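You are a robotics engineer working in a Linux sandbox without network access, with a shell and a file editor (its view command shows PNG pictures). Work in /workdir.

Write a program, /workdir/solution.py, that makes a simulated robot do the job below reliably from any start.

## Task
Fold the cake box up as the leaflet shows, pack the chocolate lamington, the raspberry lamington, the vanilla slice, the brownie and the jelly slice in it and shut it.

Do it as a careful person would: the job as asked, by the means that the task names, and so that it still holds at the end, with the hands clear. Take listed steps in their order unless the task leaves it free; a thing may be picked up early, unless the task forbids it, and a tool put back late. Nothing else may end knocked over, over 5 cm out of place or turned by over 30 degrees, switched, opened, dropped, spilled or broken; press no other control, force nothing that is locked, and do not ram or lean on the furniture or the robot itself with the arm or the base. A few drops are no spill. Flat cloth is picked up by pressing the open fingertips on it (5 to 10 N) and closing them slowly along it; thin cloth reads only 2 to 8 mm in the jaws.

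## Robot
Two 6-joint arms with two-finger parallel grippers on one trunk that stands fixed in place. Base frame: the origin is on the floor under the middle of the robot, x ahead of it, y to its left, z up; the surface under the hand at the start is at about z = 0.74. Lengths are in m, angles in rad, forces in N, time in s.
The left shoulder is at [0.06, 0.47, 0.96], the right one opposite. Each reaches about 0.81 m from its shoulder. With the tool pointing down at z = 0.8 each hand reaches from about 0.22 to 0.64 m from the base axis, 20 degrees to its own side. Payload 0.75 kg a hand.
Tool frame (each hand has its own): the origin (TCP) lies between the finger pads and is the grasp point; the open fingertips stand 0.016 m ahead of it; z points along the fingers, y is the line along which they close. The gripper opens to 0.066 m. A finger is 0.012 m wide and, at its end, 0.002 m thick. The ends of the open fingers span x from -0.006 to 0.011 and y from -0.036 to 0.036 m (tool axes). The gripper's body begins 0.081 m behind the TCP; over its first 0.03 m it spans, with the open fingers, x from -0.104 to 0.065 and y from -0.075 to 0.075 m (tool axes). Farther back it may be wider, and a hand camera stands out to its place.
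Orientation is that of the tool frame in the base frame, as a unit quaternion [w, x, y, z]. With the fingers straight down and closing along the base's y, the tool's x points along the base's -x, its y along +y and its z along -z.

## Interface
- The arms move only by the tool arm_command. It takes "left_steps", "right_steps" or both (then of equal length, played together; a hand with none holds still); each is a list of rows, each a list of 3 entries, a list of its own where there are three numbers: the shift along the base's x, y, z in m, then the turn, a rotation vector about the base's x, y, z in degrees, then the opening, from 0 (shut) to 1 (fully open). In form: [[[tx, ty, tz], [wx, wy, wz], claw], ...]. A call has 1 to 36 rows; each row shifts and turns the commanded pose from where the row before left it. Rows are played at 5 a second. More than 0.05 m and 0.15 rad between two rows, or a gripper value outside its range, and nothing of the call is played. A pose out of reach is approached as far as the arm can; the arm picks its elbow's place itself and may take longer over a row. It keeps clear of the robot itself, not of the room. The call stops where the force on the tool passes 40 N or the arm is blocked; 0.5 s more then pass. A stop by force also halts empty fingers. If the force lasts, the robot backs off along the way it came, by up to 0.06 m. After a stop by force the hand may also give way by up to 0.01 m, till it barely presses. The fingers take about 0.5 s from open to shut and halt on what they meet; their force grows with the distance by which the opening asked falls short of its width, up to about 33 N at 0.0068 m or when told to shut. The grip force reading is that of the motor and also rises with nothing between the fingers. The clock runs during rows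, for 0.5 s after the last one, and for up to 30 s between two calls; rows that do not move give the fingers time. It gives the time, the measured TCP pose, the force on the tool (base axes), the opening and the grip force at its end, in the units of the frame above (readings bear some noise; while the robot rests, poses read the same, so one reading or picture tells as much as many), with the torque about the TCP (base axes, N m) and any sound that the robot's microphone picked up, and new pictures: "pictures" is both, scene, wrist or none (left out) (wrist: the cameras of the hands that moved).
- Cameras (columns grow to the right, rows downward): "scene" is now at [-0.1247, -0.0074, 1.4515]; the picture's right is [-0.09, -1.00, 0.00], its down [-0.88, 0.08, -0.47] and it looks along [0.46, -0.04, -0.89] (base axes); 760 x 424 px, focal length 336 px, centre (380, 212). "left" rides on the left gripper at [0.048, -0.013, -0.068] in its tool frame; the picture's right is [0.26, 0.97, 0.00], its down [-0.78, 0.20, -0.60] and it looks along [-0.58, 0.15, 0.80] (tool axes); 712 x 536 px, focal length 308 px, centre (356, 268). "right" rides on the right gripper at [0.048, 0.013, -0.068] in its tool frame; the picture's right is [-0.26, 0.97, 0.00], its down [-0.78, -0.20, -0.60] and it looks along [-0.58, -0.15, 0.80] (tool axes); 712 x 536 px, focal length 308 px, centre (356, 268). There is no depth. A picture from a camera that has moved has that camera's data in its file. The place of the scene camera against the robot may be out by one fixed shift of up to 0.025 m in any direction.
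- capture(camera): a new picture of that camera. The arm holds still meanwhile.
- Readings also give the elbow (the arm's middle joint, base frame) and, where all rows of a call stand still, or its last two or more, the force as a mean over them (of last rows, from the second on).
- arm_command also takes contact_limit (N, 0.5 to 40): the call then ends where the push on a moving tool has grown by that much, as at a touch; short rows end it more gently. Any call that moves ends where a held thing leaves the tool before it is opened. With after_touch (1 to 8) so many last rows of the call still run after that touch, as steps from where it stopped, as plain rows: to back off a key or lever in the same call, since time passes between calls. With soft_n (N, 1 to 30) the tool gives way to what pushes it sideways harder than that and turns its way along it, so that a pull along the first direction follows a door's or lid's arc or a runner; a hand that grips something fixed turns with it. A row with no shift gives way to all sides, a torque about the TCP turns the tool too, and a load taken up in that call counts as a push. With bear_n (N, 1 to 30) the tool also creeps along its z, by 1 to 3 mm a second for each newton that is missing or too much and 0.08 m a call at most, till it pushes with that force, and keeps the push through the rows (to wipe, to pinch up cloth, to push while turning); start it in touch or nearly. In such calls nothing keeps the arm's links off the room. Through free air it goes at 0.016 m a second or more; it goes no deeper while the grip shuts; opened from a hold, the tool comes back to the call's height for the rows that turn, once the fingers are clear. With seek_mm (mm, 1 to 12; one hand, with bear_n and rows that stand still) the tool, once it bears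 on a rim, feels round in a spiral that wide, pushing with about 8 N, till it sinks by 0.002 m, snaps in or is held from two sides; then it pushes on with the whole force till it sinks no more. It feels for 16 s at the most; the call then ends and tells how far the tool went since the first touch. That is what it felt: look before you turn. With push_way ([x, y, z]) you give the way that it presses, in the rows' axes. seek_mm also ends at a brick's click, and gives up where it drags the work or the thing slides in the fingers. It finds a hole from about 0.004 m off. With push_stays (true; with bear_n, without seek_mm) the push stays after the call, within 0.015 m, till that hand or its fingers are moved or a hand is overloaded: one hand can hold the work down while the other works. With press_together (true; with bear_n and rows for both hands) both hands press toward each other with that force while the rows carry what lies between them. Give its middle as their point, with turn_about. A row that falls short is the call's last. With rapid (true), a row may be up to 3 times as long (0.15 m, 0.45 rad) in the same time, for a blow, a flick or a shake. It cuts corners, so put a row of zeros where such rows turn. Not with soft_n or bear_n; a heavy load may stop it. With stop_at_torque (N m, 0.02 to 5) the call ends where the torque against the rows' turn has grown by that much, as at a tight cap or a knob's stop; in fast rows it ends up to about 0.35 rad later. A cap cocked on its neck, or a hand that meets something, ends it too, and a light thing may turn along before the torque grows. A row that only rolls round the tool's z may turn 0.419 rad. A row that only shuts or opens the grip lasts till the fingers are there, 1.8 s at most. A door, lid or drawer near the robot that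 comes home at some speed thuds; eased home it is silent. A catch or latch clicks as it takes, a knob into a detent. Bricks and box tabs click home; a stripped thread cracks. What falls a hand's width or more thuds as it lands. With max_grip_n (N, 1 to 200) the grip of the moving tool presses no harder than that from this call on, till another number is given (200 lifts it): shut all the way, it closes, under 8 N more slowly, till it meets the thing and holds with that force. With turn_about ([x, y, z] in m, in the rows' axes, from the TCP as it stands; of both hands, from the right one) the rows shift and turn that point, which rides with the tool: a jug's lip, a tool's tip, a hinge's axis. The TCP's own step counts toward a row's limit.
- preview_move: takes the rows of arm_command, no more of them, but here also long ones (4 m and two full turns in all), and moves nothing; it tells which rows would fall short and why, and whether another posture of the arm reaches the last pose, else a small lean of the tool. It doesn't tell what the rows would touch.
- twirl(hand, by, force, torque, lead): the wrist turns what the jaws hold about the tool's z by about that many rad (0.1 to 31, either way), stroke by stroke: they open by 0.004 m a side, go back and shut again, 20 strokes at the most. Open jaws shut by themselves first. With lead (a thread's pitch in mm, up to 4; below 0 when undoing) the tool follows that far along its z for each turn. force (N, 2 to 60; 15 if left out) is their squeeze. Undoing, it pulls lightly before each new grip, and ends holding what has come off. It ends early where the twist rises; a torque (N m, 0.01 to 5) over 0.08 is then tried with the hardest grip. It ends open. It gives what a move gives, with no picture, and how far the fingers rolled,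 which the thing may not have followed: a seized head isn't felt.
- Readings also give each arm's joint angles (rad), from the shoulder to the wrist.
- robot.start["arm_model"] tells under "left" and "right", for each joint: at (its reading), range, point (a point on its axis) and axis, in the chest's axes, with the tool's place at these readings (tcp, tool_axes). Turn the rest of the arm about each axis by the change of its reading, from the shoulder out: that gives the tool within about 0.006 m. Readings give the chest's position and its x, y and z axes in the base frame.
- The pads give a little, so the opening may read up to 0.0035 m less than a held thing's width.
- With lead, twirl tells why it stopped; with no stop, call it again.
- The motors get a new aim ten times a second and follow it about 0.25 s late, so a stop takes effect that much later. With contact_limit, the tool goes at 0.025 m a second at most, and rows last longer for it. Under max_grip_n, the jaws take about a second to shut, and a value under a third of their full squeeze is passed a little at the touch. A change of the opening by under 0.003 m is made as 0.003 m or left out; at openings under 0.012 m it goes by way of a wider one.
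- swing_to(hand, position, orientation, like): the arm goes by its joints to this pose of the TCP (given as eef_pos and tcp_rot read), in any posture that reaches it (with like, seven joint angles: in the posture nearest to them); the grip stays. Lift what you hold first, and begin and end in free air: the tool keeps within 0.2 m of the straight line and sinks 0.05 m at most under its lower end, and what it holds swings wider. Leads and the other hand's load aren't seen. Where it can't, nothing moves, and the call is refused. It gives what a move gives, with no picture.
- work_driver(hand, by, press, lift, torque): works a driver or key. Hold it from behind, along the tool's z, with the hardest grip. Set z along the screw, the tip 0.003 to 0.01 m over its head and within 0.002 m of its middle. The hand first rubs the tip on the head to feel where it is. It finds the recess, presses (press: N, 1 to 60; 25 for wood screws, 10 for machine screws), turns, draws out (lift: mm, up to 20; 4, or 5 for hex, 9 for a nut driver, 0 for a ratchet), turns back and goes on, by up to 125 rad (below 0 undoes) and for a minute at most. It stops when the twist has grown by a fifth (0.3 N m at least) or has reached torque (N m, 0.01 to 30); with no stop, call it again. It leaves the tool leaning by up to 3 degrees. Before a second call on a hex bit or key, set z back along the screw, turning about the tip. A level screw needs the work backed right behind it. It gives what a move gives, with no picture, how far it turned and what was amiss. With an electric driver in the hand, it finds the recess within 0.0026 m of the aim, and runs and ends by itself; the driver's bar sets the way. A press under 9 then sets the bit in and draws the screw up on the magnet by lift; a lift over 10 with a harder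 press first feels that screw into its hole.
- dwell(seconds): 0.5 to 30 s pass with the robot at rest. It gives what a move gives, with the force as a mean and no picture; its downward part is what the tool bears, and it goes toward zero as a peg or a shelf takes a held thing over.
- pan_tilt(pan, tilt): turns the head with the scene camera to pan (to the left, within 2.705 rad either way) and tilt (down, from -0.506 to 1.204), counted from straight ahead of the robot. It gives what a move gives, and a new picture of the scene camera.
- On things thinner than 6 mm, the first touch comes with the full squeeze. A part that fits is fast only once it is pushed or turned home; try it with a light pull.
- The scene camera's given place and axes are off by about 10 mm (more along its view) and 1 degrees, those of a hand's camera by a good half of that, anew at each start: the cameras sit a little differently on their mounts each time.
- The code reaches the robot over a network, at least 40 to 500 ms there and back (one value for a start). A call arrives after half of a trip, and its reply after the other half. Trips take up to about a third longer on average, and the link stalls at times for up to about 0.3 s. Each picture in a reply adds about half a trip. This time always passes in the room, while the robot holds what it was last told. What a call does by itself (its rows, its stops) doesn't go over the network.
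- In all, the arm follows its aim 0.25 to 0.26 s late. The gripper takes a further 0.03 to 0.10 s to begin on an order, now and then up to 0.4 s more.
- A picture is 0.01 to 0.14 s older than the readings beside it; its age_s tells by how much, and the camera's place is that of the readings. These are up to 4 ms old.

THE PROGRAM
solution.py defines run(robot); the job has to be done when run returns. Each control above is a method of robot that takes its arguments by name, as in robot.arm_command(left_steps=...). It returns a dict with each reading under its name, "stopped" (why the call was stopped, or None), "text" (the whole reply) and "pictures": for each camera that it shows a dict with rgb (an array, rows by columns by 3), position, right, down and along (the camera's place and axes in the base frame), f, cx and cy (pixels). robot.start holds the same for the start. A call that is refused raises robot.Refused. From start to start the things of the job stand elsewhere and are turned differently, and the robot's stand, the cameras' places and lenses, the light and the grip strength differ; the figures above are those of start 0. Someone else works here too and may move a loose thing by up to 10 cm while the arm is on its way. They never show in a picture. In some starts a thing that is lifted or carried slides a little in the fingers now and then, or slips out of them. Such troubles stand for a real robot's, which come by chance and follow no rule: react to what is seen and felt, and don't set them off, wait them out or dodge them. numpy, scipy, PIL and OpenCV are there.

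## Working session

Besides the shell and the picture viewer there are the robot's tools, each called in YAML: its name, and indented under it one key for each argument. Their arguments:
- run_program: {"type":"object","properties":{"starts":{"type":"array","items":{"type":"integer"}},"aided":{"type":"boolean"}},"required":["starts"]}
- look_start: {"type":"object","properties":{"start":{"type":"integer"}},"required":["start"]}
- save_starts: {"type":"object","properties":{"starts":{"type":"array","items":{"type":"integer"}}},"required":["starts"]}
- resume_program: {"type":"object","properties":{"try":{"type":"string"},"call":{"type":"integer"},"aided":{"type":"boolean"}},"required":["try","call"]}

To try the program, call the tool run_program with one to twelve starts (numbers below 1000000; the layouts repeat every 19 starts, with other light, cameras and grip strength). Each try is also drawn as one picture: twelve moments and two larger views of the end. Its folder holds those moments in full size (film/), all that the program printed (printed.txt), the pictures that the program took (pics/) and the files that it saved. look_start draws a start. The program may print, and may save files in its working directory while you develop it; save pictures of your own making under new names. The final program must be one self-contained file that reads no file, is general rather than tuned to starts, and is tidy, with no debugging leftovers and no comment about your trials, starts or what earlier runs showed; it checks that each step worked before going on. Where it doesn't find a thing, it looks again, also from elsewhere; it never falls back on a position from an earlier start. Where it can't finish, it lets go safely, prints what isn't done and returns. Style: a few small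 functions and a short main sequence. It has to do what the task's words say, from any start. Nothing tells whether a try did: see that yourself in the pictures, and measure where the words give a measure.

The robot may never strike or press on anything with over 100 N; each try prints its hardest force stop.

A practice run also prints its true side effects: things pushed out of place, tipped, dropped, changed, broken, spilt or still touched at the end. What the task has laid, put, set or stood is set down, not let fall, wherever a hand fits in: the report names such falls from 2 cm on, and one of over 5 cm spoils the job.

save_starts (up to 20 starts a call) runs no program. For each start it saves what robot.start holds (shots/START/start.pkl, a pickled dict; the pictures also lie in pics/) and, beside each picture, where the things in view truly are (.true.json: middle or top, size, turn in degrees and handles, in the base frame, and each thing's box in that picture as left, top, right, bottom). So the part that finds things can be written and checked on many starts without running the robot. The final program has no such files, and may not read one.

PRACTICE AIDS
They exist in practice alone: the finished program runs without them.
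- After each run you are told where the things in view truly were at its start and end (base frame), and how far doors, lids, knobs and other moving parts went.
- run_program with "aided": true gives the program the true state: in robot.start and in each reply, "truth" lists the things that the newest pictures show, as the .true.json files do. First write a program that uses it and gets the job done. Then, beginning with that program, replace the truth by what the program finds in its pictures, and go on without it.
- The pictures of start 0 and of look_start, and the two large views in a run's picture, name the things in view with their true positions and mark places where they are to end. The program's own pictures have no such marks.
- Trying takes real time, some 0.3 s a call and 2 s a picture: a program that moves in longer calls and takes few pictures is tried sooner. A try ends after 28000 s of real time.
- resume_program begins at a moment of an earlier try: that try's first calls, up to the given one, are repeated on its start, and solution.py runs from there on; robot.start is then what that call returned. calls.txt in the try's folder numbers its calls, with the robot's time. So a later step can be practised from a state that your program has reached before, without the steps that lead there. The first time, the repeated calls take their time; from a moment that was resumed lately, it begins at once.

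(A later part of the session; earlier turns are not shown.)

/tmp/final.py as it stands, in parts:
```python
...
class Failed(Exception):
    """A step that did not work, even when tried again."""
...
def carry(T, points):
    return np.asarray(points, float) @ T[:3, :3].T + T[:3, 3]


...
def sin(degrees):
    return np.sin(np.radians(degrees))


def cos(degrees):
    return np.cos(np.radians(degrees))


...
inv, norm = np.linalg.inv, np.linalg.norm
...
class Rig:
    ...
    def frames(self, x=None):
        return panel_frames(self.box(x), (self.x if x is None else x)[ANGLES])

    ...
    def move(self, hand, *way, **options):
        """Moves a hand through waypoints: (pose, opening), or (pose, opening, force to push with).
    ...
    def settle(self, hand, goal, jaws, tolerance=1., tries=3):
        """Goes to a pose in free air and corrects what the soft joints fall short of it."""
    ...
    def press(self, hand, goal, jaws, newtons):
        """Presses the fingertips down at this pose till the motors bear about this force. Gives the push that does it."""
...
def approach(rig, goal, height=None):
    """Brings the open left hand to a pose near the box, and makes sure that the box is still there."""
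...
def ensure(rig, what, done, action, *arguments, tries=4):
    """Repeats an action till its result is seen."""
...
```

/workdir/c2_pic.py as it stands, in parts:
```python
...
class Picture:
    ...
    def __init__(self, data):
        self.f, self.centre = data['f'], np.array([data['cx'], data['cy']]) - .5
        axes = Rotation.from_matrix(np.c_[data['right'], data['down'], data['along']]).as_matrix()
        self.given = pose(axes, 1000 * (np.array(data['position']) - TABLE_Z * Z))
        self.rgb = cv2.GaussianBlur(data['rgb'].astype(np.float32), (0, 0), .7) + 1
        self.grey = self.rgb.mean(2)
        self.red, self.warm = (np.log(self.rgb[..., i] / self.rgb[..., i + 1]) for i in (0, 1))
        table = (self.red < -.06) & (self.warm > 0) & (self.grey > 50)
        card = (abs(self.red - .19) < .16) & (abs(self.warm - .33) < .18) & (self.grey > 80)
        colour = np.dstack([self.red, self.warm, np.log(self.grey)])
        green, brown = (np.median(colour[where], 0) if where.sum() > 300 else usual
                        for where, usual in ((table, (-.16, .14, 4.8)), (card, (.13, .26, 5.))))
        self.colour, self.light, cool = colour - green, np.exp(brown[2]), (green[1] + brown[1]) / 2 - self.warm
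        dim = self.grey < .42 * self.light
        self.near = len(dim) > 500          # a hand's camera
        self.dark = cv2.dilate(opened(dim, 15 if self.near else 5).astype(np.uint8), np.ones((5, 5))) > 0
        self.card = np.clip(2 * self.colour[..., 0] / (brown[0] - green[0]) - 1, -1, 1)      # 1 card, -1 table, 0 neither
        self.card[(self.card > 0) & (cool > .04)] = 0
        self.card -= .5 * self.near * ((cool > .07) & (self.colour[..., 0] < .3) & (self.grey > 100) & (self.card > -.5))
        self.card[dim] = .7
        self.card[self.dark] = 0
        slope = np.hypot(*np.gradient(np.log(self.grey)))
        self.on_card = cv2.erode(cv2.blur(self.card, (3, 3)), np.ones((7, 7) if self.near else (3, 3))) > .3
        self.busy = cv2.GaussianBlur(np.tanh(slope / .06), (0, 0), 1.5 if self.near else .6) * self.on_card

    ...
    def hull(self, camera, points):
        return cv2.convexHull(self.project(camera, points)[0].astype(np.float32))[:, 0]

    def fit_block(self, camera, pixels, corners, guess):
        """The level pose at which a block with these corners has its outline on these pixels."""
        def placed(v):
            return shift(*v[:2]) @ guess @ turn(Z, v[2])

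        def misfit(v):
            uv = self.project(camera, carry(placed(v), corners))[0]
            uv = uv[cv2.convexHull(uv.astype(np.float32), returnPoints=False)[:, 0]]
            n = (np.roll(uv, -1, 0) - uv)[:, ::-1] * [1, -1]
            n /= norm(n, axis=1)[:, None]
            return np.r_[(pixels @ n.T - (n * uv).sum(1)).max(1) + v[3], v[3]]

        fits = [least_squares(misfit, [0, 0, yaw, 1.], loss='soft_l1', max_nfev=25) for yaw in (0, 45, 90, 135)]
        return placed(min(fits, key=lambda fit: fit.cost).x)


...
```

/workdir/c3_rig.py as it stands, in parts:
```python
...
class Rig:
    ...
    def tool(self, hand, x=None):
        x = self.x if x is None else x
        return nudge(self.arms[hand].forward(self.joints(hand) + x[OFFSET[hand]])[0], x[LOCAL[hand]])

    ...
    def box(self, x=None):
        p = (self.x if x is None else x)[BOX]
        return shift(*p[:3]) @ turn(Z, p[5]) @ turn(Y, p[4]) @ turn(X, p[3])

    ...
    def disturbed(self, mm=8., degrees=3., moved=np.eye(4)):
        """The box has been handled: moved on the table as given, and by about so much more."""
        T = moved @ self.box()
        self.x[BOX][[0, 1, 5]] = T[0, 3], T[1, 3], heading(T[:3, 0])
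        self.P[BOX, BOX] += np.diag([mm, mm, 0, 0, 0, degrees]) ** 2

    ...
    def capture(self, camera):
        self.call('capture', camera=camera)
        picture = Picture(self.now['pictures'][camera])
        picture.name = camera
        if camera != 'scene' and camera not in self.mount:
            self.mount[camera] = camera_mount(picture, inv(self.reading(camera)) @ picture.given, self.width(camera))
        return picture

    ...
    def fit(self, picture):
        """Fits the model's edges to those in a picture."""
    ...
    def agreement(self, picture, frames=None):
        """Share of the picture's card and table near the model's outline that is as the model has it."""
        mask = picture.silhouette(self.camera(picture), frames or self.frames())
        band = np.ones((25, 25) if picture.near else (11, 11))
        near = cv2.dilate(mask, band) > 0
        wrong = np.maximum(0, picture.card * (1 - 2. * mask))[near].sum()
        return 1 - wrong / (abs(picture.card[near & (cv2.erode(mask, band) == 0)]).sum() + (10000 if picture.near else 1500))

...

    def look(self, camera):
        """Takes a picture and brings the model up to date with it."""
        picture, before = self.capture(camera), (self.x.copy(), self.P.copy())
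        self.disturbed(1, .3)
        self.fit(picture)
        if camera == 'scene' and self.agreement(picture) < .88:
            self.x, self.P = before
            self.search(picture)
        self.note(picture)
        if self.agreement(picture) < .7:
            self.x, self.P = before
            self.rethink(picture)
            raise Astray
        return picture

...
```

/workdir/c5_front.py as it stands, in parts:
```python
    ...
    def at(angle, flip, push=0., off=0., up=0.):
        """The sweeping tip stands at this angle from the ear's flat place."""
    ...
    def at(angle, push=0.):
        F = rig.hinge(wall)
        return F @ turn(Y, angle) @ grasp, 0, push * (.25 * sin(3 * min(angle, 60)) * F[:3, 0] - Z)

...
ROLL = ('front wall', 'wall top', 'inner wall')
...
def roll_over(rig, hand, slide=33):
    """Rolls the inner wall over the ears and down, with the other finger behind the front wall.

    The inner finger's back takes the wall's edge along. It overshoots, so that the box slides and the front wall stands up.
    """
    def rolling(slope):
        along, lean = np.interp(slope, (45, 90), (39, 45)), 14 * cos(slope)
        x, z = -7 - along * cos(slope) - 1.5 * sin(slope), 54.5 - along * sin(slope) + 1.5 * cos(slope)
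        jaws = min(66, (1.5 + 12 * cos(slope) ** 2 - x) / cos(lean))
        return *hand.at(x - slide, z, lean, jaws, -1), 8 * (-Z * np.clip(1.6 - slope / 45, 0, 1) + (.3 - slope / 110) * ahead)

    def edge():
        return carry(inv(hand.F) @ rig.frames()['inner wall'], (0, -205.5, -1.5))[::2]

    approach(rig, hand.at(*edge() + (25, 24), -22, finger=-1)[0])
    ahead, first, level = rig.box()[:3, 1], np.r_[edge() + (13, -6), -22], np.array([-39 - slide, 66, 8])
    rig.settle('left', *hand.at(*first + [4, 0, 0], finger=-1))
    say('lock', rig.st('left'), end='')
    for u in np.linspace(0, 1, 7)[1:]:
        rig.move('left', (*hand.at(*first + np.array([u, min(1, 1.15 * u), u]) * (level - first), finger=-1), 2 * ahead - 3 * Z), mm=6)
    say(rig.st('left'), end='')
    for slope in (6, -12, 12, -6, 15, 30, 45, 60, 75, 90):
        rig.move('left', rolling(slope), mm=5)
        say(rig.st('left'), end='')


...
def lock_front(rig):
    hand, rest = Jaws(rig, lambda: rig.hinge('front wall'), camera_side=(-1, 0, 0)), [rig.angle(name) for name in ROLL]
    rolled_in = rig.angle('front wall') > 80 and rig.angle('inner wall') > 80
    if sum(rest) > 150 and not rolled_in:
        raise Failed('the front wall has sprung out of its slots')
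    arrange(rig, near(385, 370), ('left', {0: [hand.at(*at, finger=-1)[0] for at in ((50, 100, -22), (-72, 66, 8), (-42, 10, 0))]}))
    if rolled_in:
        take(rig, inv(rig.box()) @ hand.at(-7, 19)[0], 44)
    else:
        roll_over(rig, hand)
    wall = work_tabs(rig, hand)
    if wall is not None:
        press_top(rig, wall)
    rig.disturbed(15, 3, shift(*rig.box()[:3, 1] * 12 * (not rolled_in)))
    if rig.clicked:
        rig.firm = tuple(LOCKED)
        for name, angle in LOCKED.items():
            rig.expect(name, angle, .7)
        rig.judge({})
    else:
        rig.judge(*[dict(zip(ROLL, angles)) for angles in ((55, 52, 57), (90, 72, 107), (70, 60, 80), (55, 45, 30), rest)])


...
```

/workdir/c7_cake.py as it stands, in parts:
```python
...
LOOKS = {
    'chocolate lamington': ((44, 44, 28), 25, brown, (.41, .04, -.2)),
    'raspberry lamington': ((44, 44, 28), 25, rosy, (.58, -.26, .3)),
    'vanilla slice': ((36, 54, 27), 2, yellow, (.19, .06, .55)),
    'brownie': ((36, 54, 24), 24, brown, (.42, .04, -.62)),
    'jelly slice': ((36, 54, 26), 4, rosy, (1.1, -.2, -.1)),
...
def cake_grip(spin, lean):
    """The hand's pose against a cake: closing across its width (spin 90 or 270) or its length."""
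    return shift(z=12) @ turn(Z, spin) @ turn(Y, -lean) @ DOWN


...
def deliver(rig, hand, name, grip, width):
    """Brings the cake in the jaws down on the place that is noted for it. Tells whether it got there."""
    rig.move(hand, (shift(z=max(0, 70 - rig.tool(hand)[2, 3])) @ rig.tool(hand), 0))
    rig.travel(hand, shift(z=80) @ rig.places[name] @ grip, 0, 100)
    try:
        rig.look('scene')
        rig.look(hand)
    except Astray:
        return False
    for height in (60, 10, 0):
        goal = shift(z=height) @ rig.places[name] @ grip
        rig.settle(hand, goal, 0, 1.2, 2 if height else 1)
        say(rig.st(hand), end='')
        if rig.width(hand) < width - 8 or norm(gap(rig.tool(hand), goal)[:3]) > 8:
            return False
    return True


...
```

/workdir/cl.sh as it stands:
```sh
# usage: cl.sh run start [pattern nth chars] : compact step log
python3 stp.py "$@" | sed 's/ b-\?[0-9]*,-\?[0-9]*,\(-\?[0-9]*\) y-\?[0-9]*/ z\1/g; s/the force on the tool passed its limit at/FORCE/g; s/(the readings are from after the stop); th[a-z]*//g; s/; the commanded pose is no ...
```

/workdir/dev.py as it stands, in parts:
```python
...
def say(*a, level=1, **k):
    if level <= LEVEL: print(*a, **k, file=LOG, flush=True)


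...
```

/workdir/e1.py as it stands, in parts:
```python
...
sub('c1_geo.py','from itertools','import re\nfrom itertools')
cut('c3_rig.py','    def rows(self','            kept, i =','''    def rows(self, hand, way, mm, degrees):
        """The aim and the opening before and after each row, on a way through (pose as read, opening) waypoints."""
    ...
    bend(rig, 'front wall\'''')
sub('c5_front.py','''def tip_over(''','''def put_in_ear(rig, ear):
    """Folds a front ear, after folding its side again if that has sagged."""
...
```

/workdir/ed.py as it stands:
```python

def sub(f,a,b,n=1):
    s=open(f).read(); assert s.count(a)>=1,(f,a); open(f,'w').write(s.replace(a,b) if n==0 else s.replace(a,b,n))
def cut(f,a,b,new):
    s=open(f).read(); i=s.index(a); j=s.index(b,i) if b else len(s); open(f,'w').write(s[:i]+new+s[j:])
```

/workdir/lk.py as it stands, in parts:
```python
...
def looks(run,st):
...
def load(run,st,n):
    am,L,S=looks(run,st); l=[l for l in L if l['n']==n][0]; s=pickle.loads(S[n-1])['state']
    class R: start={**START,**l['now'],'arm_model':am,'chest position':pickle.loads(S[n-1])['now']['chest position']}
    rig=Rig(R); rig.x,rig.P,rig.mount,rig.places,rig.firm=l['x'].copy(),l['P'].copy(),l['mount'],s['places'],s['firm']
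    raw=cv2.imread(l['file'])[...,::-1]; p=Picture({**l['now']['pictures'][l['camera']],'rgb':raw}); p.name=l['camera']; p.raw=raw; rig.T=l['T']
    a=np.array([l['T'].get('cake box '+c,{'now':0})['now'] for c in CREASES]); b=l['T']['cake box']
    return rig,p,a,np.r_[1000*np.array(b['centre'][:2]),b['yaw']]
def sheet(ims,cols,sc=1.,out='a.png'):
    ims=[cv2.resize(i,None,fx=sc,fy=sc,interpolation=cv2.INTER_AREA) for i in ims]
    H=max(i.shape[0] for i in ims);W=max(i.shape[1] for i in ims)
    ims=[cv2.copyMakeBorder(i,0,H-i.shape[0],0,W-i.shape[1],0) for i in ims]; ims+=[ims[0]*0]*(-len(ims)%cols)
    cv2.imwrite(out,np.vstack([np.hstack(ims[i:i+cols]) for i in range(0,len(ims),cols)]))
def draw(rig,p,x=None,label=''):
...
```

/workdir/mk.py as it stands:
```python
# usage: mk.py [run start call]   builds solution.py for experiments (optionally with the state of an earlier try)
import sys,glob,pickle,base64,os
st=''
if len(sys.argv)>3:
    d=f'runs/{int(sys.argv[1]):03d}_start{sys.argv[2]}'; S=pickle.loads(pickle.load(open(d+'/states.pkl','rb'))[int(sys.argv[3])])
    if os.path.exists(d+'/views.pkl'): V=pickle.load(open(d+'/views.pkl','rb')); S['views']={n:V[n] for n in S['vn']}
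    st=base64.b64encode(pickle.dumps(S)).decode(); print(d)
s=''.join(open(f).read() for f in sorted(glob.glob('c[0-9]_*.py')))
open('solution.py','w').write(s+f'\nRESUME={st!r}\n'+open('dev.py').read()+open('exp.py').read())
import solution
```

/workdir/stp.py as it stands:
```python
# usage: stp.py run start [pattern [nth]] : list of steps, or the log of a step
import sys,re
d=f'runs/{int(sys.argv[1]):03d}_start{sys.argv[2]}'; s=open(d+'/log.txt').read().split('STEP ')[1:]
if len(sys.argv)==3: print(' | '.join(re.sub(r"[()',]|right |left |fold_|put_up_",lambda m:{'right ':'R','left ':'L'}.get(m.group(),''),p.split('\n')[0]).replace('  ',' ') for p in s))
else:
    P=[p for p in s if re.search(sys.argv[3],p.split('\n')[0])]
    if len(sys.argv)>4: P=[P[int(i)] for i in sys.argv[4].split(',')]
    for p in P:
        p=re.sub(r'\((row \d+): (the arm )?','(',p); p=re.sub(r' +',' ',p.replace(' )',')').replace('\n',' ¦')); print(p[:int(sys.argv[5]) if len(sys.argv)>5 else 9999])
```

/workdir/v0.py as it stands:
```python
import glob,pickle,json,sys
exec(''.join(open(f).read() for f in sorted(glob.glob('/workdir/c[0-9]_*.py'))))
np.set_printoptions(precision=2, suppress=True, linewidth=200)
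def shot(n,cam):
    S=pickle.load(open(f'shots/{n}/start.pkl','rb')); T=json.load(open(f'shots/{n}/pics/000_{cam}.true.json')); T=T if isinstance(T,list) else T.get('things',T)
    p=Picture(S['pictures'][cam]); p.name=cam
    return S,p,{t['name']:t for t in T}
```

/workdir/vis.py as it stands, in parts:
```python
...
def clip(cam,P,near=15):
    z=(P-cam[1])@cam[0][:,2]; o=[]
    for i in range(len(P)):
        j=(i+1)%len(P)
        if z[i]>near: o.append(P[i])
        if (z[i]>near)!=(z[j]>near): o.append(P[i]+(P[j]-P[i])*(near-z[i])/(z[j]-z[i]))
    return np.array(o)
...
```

```bash
cd /workdir; python3 - <<'E'
from ed import *
f='c5_front.py'
sub(f,'''    The inner finger's back takes the wall's edge along. It overshoots, so that the box slides and the front wall stands up.
''','''    The inner finger takes the wall along: by its edge, or by its back if it has been rolled before and sprung out again.
    It overshoots, so that the box slides and the front wall stands up.
''')
sub(f,'''    approach(rig, hand.at(*edge() + (25, 24), -22, finger=-1)[0])
    ahead, first, level = rig.box()[:3, 1], np.r_[edge() + (13, -6), -22], np.array([-39 - slide, 66, 8])
''','''    tilt, *level = (-22, -39 - slide, 66, 8) if sum(map(rig.angle, ROLL)) < 148 else (30, -46 - slide, 45, 14)
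    approach(rig, hand.at(*edge() + (25, 24), tilt, finger=-1)[0])
    ahead, first = rig.box()[:3, 1], np.r_[edge() + (13, -6), tilt]
''')
sub(f,'''    if sum(rest) > 150 and not rolled_in:
        raise Failed('the front wall has sprung out of its slots')
''','')
f='c2_pic.py'
sub(f,'''    def fit_block(''','''    def hide(self, camera, points):
        """Leaves out the part of the picture that a thing with these corners covers."""
        mask = cv2.fillConvexPoly(np.zeros(self.grey.shape, np.uint8), self.hull(camera, points).astype(np.int32), 1) > 0
        self.card[mask] = self.busy[mask] = self.on_card[mask] = 0

    def fit_block(''')
f='c3_rig.py'
sub(f,'''    def look(self, camera):
        """Takes a picture and brings the model up to date with it."""
        picture, before = self.capture(camera), (self.x.copy(), self.P.copy())
''','''    def look(self, camera, load=None):
        """Takes a picture and brings the model up to date with it. The load, given by its corners, is not part of the box."""
        picture, before = self.capture(camera), (self.x.copy(), self.P.copy())
        if load is not None:
            picture.hide(self.camera(picture), load)
''')
f='c7_cake.py'
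sub(f,'''    try:
        rig.look('scene')
        rig.look(hand)
''','''    corners = np.array(list(product((-.65, .65), (-.65, .65), (-.2, 1.2)))) * LOOKS[name][0]
    try:
        for camera in ('scene', hand):
            rig.look(camera, carry(rig.tool(hand) @ inv(grip), corners))
''')
E
cat > t11.py <<'E'
from lk import *
ims=[]
for st,n,name,spin,lean in ((34,477,'chocolate lamington',270,0),(34,509,'chocolate lamington',270,0),(31,705,'jelly slice',90,24),(22,623,'brownie',270,0)):
    rig,p,a,b=load(67,st,n)
    corners=np.array(list(product((-.65,.65),(-.65,.65),(-.2,1.2))))*LOOKS[name][0]
    a0=rig.agreement(p); c0=p.card.copy()
    p.hide(rig.camera(p),carry(rig.tool('right')@inv(cake_grip(spin,lean)),corners))
    rig.disturbed(1,.3); rig.fit(p); print(st,n,'%.2f -> %.2f'%(a0,rig.agreement(p)))
    ims+=[draw(rig,p),cv2.cvtColor(np.clip(128+120*p.card,0,255).astype(np.uint8)[::-1,::-1],cv2.COLOR_GRAY2BGR)]
sheet(ims,4,.55)
E
python3 t11.py
```

```text
34 477 0.69 -> 0.98
34 509 0.67 -> 0.99
31 705 0.48 -> 0.85
22 623 0.72 -> 0.72
```

View /workdir/a.png

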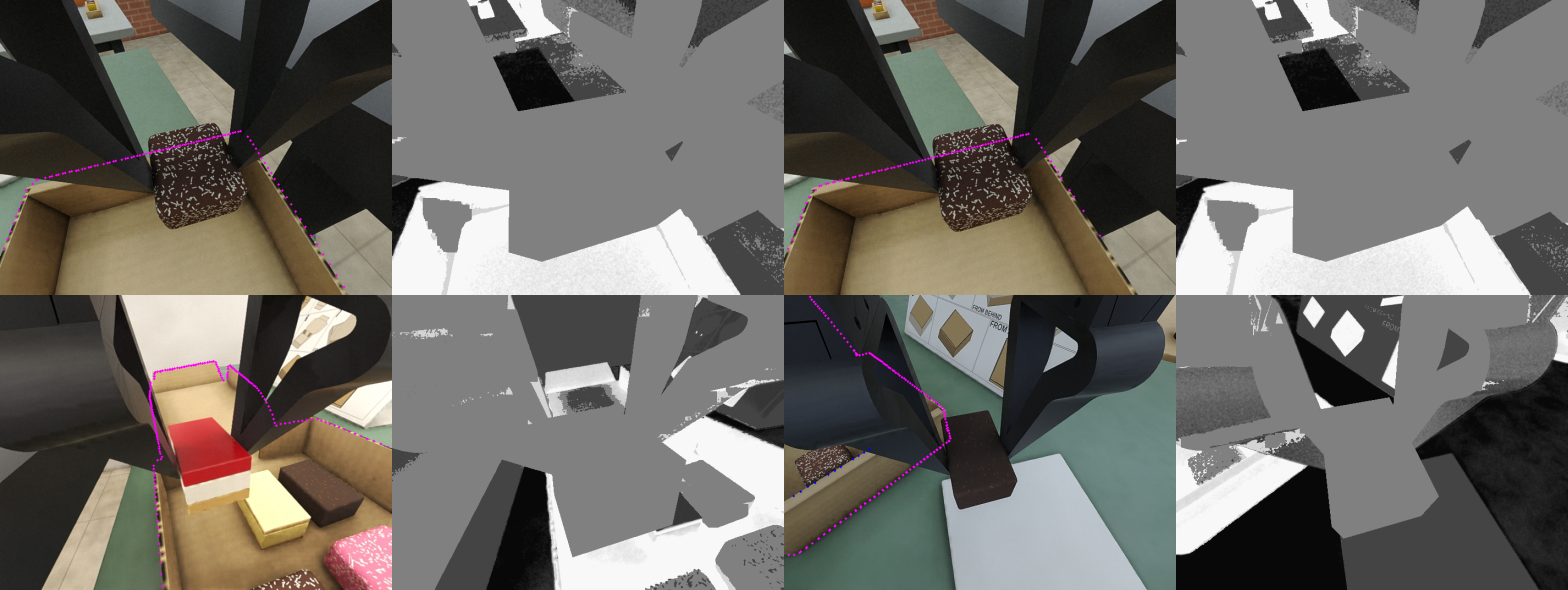

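```bash
cd /workdir; nproc; cat > t12.py <<'E'
from lk import *
from multiprocessing import Pool
def one(a):
    run,st=a; am,L,S=looks(run,st); out=[]
    for i,l in enumerate(L):
        if l['file'] is None or l['camera']=='scene' or i+1>=len(L) or l['n']-1 not in S: continue
        try:
            rig,p,a,b=load(run,st,l['n'])
            nxt=pickle.loads(S[l['n']])['state']; rig.x=nxt['x']; rig.mount=nxt['mount']
        except Exception as e: continue
        a0=rig.agreement(p)
        m=(p.colour[...,1]<-.15)&(p.grey<.8*p.light)&(p.card<0); p.card[m]=0
        out.append((run,st,l['n'],a0,rig.agreement(p)))
    return out
if __name__=='__main__':
    R=sum(Pool(4).map(one,[(67,s) for s in (13,6,2,19,22,26,28,29,31,33,34,37)]+[(66,s) for s in (1,4,5,8,11,16,17)]),[])
    R=np.array(R); print(len(R),np.percentile(R[:,3],[1,3,10,50]).round(2).tolist(),np.percentile(R[:,4],[1,3,10,50]).round(2).tolist())
    print('worse',[(int(r[0]),int(r[1]),int(r[2]),round(r[3],2),round(r[4],2)) for r in R.tolist() if r[4]<r[3]-.02])
    print('low',[(int(r[0]),int(r[1]),int(r[2]),round(r[3],2),round(r[4],2)) for r in R.tolist() if min(r[3:])<.8])
E
time python3 t12.py
```

```text
2
1394 [0.72, 0.87, 0.92, 0.97] [0.72, 0.87, 0.92, 0.97]
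worse []
low [(67, 6, 723, 0.8, 0.8), (67, 19, 720, 0.72, 0.72), (67, 22, 623, 0.73, 0.98), (67, 31, 705, 0.48, 0.48), (67, 31, 733, 0.73, 0.73), (67, 34, 477, 0.69, 0.69), (67, 34, 509, 0.67, 0.67), (66, 5, 224, 0.43, 0.43), (66, 5, 424, 0.2, 0.2), (66, 5, 431, 0.51, 0.51), (66, 5, 438, 0.47, 0.47), (66, 5, 445, 0.54, 0.54), (66, 8, 348, 0.3, 0.3), (66, 8, 355, 0.54, 0.54), (66, 8, 362, 0.52, 0.52), (66, 8, 369, 0.48, 0.48), (66, 16, 255, 0.29, 0.29), (66, 16, 689, 0.71, 0.71)]
real	0m39.643s
user	1m12.574s
sys	0m2.080s
```

```bash
cd /workdir; python3 - <<'E'
from ed import *
sub('c2_pic.py','''        self.card[(self.card > 0) & (cool > .04)] = 0
''','''        self.card[np.where(self.card > 0, cool > .04, self.near & (self.colour[..., 1] < -.15) & (self.grey < .8 * self.light))] = 0
''')
E
cp exp.py exp_full.py; cat > exp.py <<'E'

def trial(rig):
    ensure(rig, 'the front wall is not locked', lambda: rig.firm, lock_front, tries=2); print('DONE')
E
python3 mk.py 67 2 312
```

```text
runs/067_start2
```

resume_program:
  try: "067_start2"
  call: 312
  aided: true

```text
start 2: the program ran to its end; ended at 871 s after 114 calls; force stops 1, the hardest at 48 N; side effects: none; picture: runs/068_start2/film.png
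truly, at the start (base frame, m): cake box middle [0.405, 0.266, 0.741], turned 23.0 degrees; chocolate lamington middle [0.429, -0.068, 0.764], turned -156.0 degrees; cake box inside top [0.405, 0.267, 0.743], turned 23.0 degrees; raspberry lamington middle [0.359, -0.1, 0.764], turned -156.0 degrees; vanilla slice middle [0.464, -0.146, 0.763], turned -156.0 degrees; brownie middle [0.394, -0.177, 0.762], turned -156.0 degrees; jelly slice middle [0.48, -0.237, 0.763], turned -156.0 degrees; cake box left side middle [0.296, 0.22, 0.741], turned to 0.0 degrees (shut 90.0, open 0.0); cake box left front ear middle [0.344, 0.107, 0.741], turned to -0.0 degrees (shut 90.0, open 0.0); cake box front wall middle [0.453, 0.152, 0.741], turned to -0.0 degrees (shut 90.0, open 0.0); cake box wall top middle [0.464, 0.124, 0.741], turned to -0.0 degrees (shut 90.0, open 0.0); cake box inner wall middle [0.476, 0.097, 0.741], turned to -0.0 degrees (shut 90.0, open 0.0); cake box left back ear middle [0.249, 0.333, 0.741], turned to 0.0 degrees (shut 90.0, open 0.0); cake box back wall middle [0.358, 0.379, 0.741], turned to -0.0 degrees (shut 90.0, open 0.0); cake box right side middle [0.514, 0.311, 0.741], turned to 0.0 degrees (shut 90.0, open 0.0); cake box right front ear middle [0.562, 0.198, 0.741], turned to -0.0 degrees (shut 90.0, open 0.0)
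truly, at the end (base frame, m): cake box middle [0.342, 0.53, 0.742], turned 1.0 degrees; chocolate lamington middle [0.429, -0.068, 0.764], turned -156.0 degrees; cake box inside top [0.342, 0.532, 0.743], turned 1.0 degrees; raspberry lamington middle [0.359, -0.1, 0.764], turned -156.0 degrees; vanilla slice middle [0.464, -0.146, 0.763], turned -156.0 degrees; brownie middle [0.394, -0.177, 0.762], turned -156.0 degrees; jelly slice middle [0.48, -0.237, 0.763], turned -156.0 degrees; cake box inner wall middle [0.345, 0.39, 0.79], turned to 50.2 degrees (shut 90.0, open 0.0); cake box left front ear middle [0.277, 0.429, 0.772], turned to 76.4 degrees (shut 90.0, open 0.0); cake box left side middle [0.247, 0.528, 0.768], turned to 81.8 degrees (shut 90.0, open 0.0); cake box right front ear middle [0.412, 0.432, 0.772], turned to 77.3 degrees (shut 90.0, open 0.0); cake box front wall middle [0.345, 0.408, 0.751], turned to 20.2 degrees (shut 90.0, open 0.0); cake box wall top middle [0.345, 0.382, 0.763], turned to 41.2 degrees (shut 90.0, open 0.0); cake box right side middle [0.438, 0.532, 0.768], turned to 81.2 degrees (shut 90.0, open 0.0); cake box left back ear middle [0.244, 0.651, 0.768], turned to -0.9 degrees (shut 90.0, open 0.0); cake box back wall middle [0.34, 0.653, 0.742], turned to -0.0 degrees (shut 90.0, open 0.0)
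truly, parts that move: cake box left side turns from 90 (shut) to 0 (open) degrees: 0 at the start, -0.1 to 139.9 on the way, 81.8 at the end; cake box left front ear turns from 90 (shut) to 0 (open) degrees: -0 at the start, -12.9 to 133.4 on the way, 76.4 at the end; cake box front wall turns from 90 (shut) to 0 (open) degrees: -0 at the start, -1.1 to 92.6 on the way, 20.2 at the end; cake box wall top turns from 90 (shut) to 0 (open) degrees: -0 at the start, -0 to 87.6 on the way, 41.2 at the end; cake box inner wall turns from 90 (shut) to 0 (open) degrees: -0 at the start, -0 to 109.1 on the way, 50.2 at the end; cake box left back ear turns from 90 (shut) to 0 (open) degrees: 0 at the start, -10.9 to 0.1 on the way, -0.9 at the end; cake box back wall turns from 90 (shut) to 0 (open) degrees: -0 at the start, -8.9 to 0.7 on the way, -0 at the end; cake box right side turns from 90 (shut) to 0 (open) degrees: 0 at the start, -0.3 to 140.6 on the way, 81.2 at the end
16:27:12
FAILED the front wall is not locked
RS=81 LS=82 RFE=77 LFE=76 FW=20 WT=41 IW=50 real 207 cpu 4 calls 426
```

```bash
cd /workdir; sh cl.sh 68 2 lock_front 0 4500; echo; sh cl.sh 68 2 lock_front 1 1500
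```

```text
lock_front () 312 ¦arrange [351.6 371.3] -> [351.6 371.3] 1 [0] 10 ¦ <314 s0.96 b4,10 y1 LS=84~79 WT=46~53 IW=61~55 LID=-0~-4> <315 l0.98 b6,10 y2 LS=84~80 WT=46~53 IW=61~53 LID=-0~-4>lock [319](0,-124,46 w66 g0 F1,-1,-3 z0 RS=84 LS=84 RFE=83 LFE=83 FW=52 WT=47 IW=61) [325](0,-44,40 w66 g0 F5,-3,-3 z0 FW=58) [326](-3,-44,45 w61 g0 F5,-4,-4 z1) [327](-2,-38,57 w61 g0 F3,-2,-5 z0) [328](-3,-43,42 w61 g0 F1,-1,3 z0 FW=51) [329](-2,-39,53 w61 g0 F1,-1,-4 z0) [330](-3,-43,40 w61 g0 F1,-2,3 z0) [331](-4,-49,33 w53 g0 F1,0,2 z0 RFE=80 LFE=80 FW=44) [332](-4,-54,28 w46 g10 F2,-2,4 z0 FW=38 WT=35 IW=81) [333](-3,-60,23 w44 g18 F2,-1,5 z0 RFE=78 LFE=77 FW=34 WT=40 IW=78) [334] stopped in row 2 (left hand): the held thing left the tool ¦ [335](-2,-66,16 w22 g2 F-0,-2,7 z0 FW=30 IW=49) [336](-1,-69,16 w22 g22 F-3,4,21 z0 WT=57 IW=37) [339](0,-69,17 w22 g22 F-1,1,8 z0 FW=32 WT=52 IW=39) [341](1,-69,18 w21 g22 F1,-0,7 z0 FW=36 IW=35) [343](2,-69,19 w20 g22 F-2,1,7 z0 FW=38 WT=50) [345](2,-70,20 w19 g22 F-2,1,6 z0 IW=32) [347](3,-70,21 w18 g21 F-2,2,7 z0 WT=47 IW=33) [349](3,-70,21 w18 g22 F-2,1,5 z0) [351](4,-70,22 w17 g22 F-2,1,6 z0) [353](5,-70,23 w16 g22 F-1,1,6 z0 WT=45) [355](5,-70,23 w16 g22 F-1,1,5 z0 FW=40) [357](6,-70,24 w16 g22 F-1,0,5 z0) [359](7,-71,24 w15 g22 F-1,1,6 z0) [361](7,-71,25 w15 g22 F-1,1,5 z0) [362] stopped in row 3 (left hand): FORCE 48 N  ¦rock [362](7,-74,24 w14 g19 F-1,-2,4 z0 FW=33 WT=56 IW=26) [364](8,-72,25 w14 g22 F-2,1,4 z0 FW=36 WT=48 IW=32)judge 856:42,46,49 587:77,72,108 739:51,56,75 807:45,52,35 861:43,46,47 ¦ <370 s0.98 l0.99 b1,14 y1 RS=83~84 LS=82~81 RFE=78~80 LFE=78~81 FW=40~43 WT=43~46 IW=46~47 BW=-0~4 LID=-0~-4> ¦

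lock_front () 370 ¦arrange [360.1 425.2] -> [360.1 425.2] 1 [0] 10 ¦ <372 s0.98 b1,12 y1 LFE=78~81 WT=43~47 BW=-0~4 LID=-0~-4> <373 l0.99 b1,12 y1 LFE=78~81 WT=43~47 BW=-0~4 LID=-0~-4>lock [376](-0,-150,87 w66 g0 F1,-1,-2 z0 FW=40 WT=43 IW=47) [382](0,-51,64 w66 g0 F-3,0,2 z0 RS=80 LS=80 RFE=80 LFE=80 FW=53 WT=48 IW=59) [383](-1,-44,46 w62 g0 F-0,-1,5 z0 LS=82 RFE=77 LFE=75 FW=19 WT=57 IW=66) [384](-2,-38,55 w59 g0 F2,-1,-4 z0 LFE=76 FW=31 WT=49 IW=61) [385](-2,-44,40 w59 g0 F0,-1,4 z0 FW=14 WT=52 IW=63) [386](-3,-39,50 w59 g0 F1,-0,-6 z0 FW=31 WT=48 IW=59) [387](-1,-45,40 w59 g0 F1,-0,4 z0 FW=28) [388](-4,-48,31 w54 g0 F1,-1,4 z0 FW=20) [389](-4,-53,25 w44 g1 F1,-1,3 z0 FW=26 WT=45 IW=58) [390](-2,-58,20 w34 g0 F1,-1,3 z0 WT=43 IW=54) [391](-1,-65,16 w22 g0 F2,0,3 z0 FW=22 WT=40 IW=50) [392](-1,-74,13 w12 g2 F1,-0,5 z0 FW=13 WT=53 IW=42)rock [394](-3,-75,11 w4 g19 F4,-1,1 z0 FW=8 WT=62 IW=40) [396](-3,-75,11 w4 g23 F-2,0,1 z0 WT=55 IW=48)press [412](-41,-64,27 w66 g0 F1,-1,2 z0 FW=18 WT=41 IW=50)press [419](-46,-62,24 w66 g0 F2,-1,2 z0 FW=20)judge 85:60,55,60 385:87,71,107 161:71,54,74 11:55,42,28 345:37,44,46 ¦ <422 s0.82 l0.57 b-3,55 y1 RS=81~82 LS=82~82 RFE=77~82 LFE=76~83 FW=20~87 WT=41~71 IW=50~107 BW=-0~4 LID=-0~-4>ASTRAY ¦ <424 s0.83 b-1,54 y0 RFE=77~82 LFE=76~83 FW=20~87 WT=41~71 IW=50~107 BW=-0~4 LID=0~-4> <426 l0.90 
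```

```bash
cd /workdir; python3 stp.py 68 2 lock_front 0 900; cat > exp.py <<'E'

def roll_over(rig, hand, slide=33):
    def rolling(slope):
        along, lean = np.interp(slope, (45, 90), (39, 45)), 14 * cos(slope)
        x, z = -7 - along * cos(slope) - 1.5 * sin(slope), 54.5 - along * sin(slope) + 1.5 * cos(slope)
        jaws = min(66, (1.5 + 12 * cos(slope) ** 2 - x) / cos(lean))
        return *hand.at(x - slide, z, lean, jaws, -1), 8 * (-Z * np.clip(1.6 - slope / 45, 0, 1) + (.3 - slope / 110) * ahead)

    def edge():
        return carry(inv(hand.F) @ rig.frames()['inner wall'], (0, -205.5, -1.5))[::2]

    approach(rig, hand.at(*edge() + (25, 24), 20, finger=-1)[0])
    ahead = rig.box()[:3, 1]
    x, z = edge(); say('edge', x, z)
    rig.settle('left', *hand.at(x + 7, z + 3, 20, finger=-1))
    say('lock', rig.st('left', hand.F, -hand.flip), end='')
    push = rig.press('left', *hand.at(x + 7, 53, 20, finger=-1), 13)
    say('push', push, rig.st('left', hand.F, -hand.flip), end='')
    for u in np.linspace(0, 1, 9)[1:]:
        rig.move('left', (*hand.at(x + 7 + u * (-46 - slide - x - 7), 53 - 8 * u, 20 - 6 * u, finger=-1), 3 * ahead - push * Z), mm=6)
        say(rig.st('left', hand.F, -hand.flip), end='')
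    for slope in (-12, 12, -6, 15, 30, 45, 60, 75, 90):
        rig.move('left', rolling(slope), mm=5)
        say(rig.st('left'), end='')

def trial(rig):
    ensure(rig, 'the front wall is not locked', lambda: rig.firm, lock_front, tries=1); print('DONE')
E
python3 mk.py 67 2 312
```

```text
lock_front () 312 ¦arrange [351.6 371.3] -> [351.6 371.3] 1 [0] 10 ¦ <314 s0.96 b4,10 y1 LS=84~79 WT=46~53 IW=61~55 LID=-0~-4> <315 l0.98 b6,10 y2 LS=84~80 WT=46~53 IW=61~53 LID=-0~-4>lock [319](0,-124,46 w66 g0 F1,-1,-3 b6,10,0 y2 RS=84 LS=84 RFE=83 LFE=83 FW=52 WT=47 IW=61) [325](0,-44,40 w66 g0 F5,-3,-3 b5,52,0 y2 FW=58) [326](-3,-44,45 w61 g0 F5,-4,-4 b4,56,1 y2) [327](-2,-38,57 w61 g0 F3,-2,-5 b4,66,0 y2) [328](-3,-43,42 w61 g0 F1,-1,3 b4,67,0 y2 FW=51) [329](-2,-39,53 w61 g0 F1,-1,-4 b5,69,0 y2) [330](-3,-43,40 w61 g0 F1,-2,3 b5,69,0 y2) [331](-4,-49,33 w53 g0 F1,0,2 b5,69,0 y2 RFE=80 LFE=80 FW=44) [332](-4,-54,28 w46 g10 F2,-2,4 b5,67,0 y2 FW=38 WT=35 IW=81) [333](-3,-60,23 w44 g18 F2,-1,5 b6,65,0 y3 RFE=78 LFE=77 FW=34 WT=40 IW=78) [334] stopped in row 2 (left hand): the held thing left the tool; the commanded pose is now the measured one ¦ [335](-2,-66,16 w22 g2 F-0,-2,7 b7,72,0
runs/067_start2
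```

resume_program:
  try: "067_start2"
  call: 312
  aided: true

```text
start 2: the program ran to its end; ended at 780 s after 59 calls; force stops 1, the hardest at 51 N; side effects: none; picture: runs/069_start2/film.png
truly, at the start (base frame, m): cake box middle [0.405, 0.266, 0.741], turned 23.0 degrees; chocolate lamington middle [0.429, -0.068, 0.764], turned -156.0 degrees; cake box inside top [0.405, 0.267, 0.743], turned 23.0 degrees; raspberry lamington middle [0.359, -0.1, 0.764], turned -156.0 degrees; vanilla slice middle [0.464, -0.146, 0.763], turned -156.0 degrees; brownie middle [0.394, -0.177, 0.762], turned -156.0 degrees; jelly slice middle [0.48, -0.237, 0.763], turned -156.0 degrees; cake box left side middle [0.296, 0.22, 0.741], turned to 0.0 degrees (shut 90.0, open 0.0); cake box left front ear middle [0.344, 0.107, 0.741], turned to -0.0 degrees (shut 90.0, open 0.0); cake box front wall middle [0.453, 0.152, 0.741], turned to -0.0 degrees (shut 90.0, open 0.0); cake box wall top middle [0.464, 0.124, 0.741], turned to -0.0 degrees (shut 90.0, open 0.0); cake box inner wall middle [0.476, 0.097, 0.741], turned to -0.0 degrees (shut 90.0, open 0.0); cake box left back ear middle [0.249, 0.333, 0.741], turned to 0.0 degrees (shut 90.0, open 0.0); cake box back wall middle [0.358, 0.379, 0.741], turned to -0.0 degrees (shut 90.0, open 0.0); cake box right side middle [0.514, 0.311, 0.741], turned to 0.0 degrees (shut 90.0, open 0.0); cake box right front ear middle [0.562, 0.198, 0.741], turned to -0.0 degrees (shut 90.0, open 0.0)
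truly, at the end (base frame, m): cake box middle [0.353, 0.431, 0.742], turned 2.0 degrees; chocolate lamington middle [0.429, -0.068, 0.764], turned -156.0 degrees; cake box inside top [0.353, 0.433, 0.743], turned 2.0 degrees; raspberry lamington middle [0.359, -0.1, 0.764], turned -156.0 degrees; vanilla slice middle [0.464, -0.146, 0.763], turned -156.0 degrees; brownie middle [0.394, -0.177, 0.762], turned -156.0 degrees; jelly slice middle [0.48, -0.237, 0.763], turned -156.0 degrees; cake box inner wall middle [0.358, 0.312, 0.803], turned to 47.4 degrees (shut 90.0, open 0.0); cake box wall top middle [0.359, 0.295, 0.78], turned to 42.4 degrees (shut 90.0, open 0.0); cake box front wall middle [0.358, 0.315, 0.759], turned to 41.6 degrees (shut 90.0, open 0.0); cake box left front ear middle [0.291, 0.329, 0.772], turned to 77.8 degrees (shut 90.0, open 0.0); cake box right side middle [0.448, 0.435, 0.768], turned to 82.2 degrees (shut 90.0, open 0.0); cake box left side middle [0.258, 0.427, 0.768], turned to 81.8 degrees (shut 90.0, open 0.0); cake box back wall middle [0.348, 0.555, 0.742], turned to -0.0 degrees (shut 90.0, open 0.0); cake box right back ear middle [0.444, 0.558, 0.768], turned to -0.9 degrees (shut 90.0, open 0.0); cake box left back ear middle [0.252, 0.55, 0.768], turned to -0.9 degrees (shut 90.0, open 0.0)
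truly, parts that move: cake box left side turns from 90 (shut) to 0 (open) degrees: 0 at the start, 0 to 86.4 on the way, 81.8 at the end; cake box left front ear turns from 90 (shut) to 0 (open) degrees: -0 at the start, -0 to 103.4 on the way, 77.8 at the end; cake box front wall turns from 90 (shut) to 0 (open) degrees: -0 at the start, -0 to 68.1 on the way, 41.6 at the end; cake box wall top turns from 90 (shut) to 0 (open) degrees: -0 at the start, -0 to 55.7 on the way, 42.4 at the end; cake box inner wall turns from 90 (shut) to 0 (open) degrees: -0 at the start, -0 to 77.6 on the way, 47.4 at the end; cake box left back ear turns from 90 (shut) to 0 (open) degrees: 0 at the start, -1 to 0 on the way, -0.9 at the end; cake box back wall turns from 90 (shut) to 0 (open) degrees: -0 at the start, -0.2 to 0.1 on the way, -0 at the end; cake box right side turns from 90 (shut) to 0 (open) degrees: 0 at the start, 0 to 86.4 on the way, 82.2 at the end
16:37:28
FAILED the front wall is not locked
RS=82 LS=82 RFE=83 LFE=78 FW=42 WT=42 IW=47 real 106 cpu 2 calls 371
```

```bash
cd /workdir; python3 stp.py 69 2 lock_front 0 3500
```

```text
lock_front () 312 ¦arrange [351.6 371.3] -> [351.6 371.3] 1 [0] 10 ¦ <314 s0.97 b4,11 y1 LS=84~80 WT=46~54 IW=61~55 LID=-0~-4> <315 l0.95 b5,12 y1 LS=84~80 WT=46~54 IW=61~53 BW=-0~4 LID=-0~-4>edge -18.228993214468204 66.73138793661177 ¦lock [318](-12,-0,69 w66 g0 F-3,-3,0 b5,12,0 y1 RS=84 LS=84 RFE=83 LFE=83 FW=53 WT=46 IW=61)push -1.0 [320](-14,6,60 w66 g0 F1,4,13 b5,12,-1 y1 IW=65) [321](-29,5,56 w66 g0 F5,5,-1 b3,14,0 y1 LS=85 LFE=98 FW=64) [322](-37,6,55 w66 g0 F5,3,-2 b4,19,-1 y1 RS=86 LFE=100 FW=66) [323](-46,5,54 w66 g0 F5,5,-1 b4,23,0 y1 LFE=103 FW=68) [324](-56,5,54 w66 g0 F4,5,-2 b5,28,0 y1 LFE=88 FW=57 IW=62) [325](-65,4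,51 w66 g0 F4,5,-3 b5,36,0 y1 RS=84 LS=84 LFE=84) [326](-72,3,50 w66 g0 F4,4,-2 b4,43,0 y1) [327](-80,3,50 w66 g0 F4,5,-2 b3,52,0 y1) [328](-89,3,49 w66 g0 F4,5,-3 b3,61,0 y1) [329](-3,-38,55 w59 g0 F2,-1,-4 b-0,69,-1 y1) [330](-3,-42,40 w59 g0 F1,0,2 b-0,71,0 y0 FW=53) [331](-3,-38,51 w59 g0 F-0,0,-4 b-0,71,0 y1) [332](-4,-43,38 w59 g0 F2,-0,3 b1,71,0 y1) [333](-6,-48,30 w54 g0 F1,-1,3 b-0,71,0 y1 LFE=80 FW=44 WT=48) [334](-5,-54,25 w46 g8 F1,-0,3 b1,68,0 y1 FW=38 WT=42 IW=74) [335](-4,-59,20 w43 g21 F2,-2,4 b1,67,0 y1 LFE=77 FW=34 IW=78) [336](-4,-67,16 w23 g4 F4,-2,4 b-0,72,0 y2 FW=32 WT=40 IW=51) [337](-2,-69,17 w22 g22 F-2,4,21 b-0,69,0 y2 WT=56 IW=34) [340](-2,-69,18 w22 g22 F-0,0,8 b-0,67,0 y2 FW=36 WT=52) [342](-1,-70,19 w21 g22 F-0,0,8 b-0,66,0 y2 FW=38 WT=51) [344](-2,-70,19 w20 g22 F-1,1,7 b1,65,0 y2) [346](-1,-71,20 w20 g22 F1,-1,9 b1,65,0 y2 IW=33) [348](-1,-71,20 w19 g22 F0,0,7 b1,64,0 y2) [350](-1,-71,21 w18 g22 F-2,2,6 b1,64,0 y2 FW=41 WT=48 IW=31) [352](0,-72,22 w18 g22 F-1,1,7 b1,64,0 y2) [354](1,-72,23 w17 g22 F-2,1,5 b2,65,0 y2 WT=45 IW=33) [356](1,-72,23 w16 g22 F-2,1,5 b2,65,0 y2) [358](2,-72,24 w16 g22 F-2,1,5 b2,65,0 y2 WT=44) [360](3,-72,24 w16 g22 F-1,2,4 b3,65,0 y2) [362](3,-73,25 w15 g22 F-1,1,5 b3,65,0 y2) [363] stopped in row 3 (left hand): the force on the tool passed its limit at 51 N (the readings are from after the stop); the ¦rock [363](4,-72,26 w16 g22 F-4,3,6 b3,65,0 y2 RS=82 LS=82 WT=48 IW=31) [365](4,-72,27 w15 g22 F-0,-0,4 b4,66,0 y1 WT=43 IW=35)judge 831:42,46,51 591:76,72,108 763:53,55,73 827:45,52,35 834:43,46,48 ¦ <371 s0.98 l0.98 b2,12 y1 RS=82~83 LS=82~83 RFE=83~80 LFE=78~81 FW=42~43 WT=42~46 IW=47~48 BW=-0~4 LID=-0~-4>
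```

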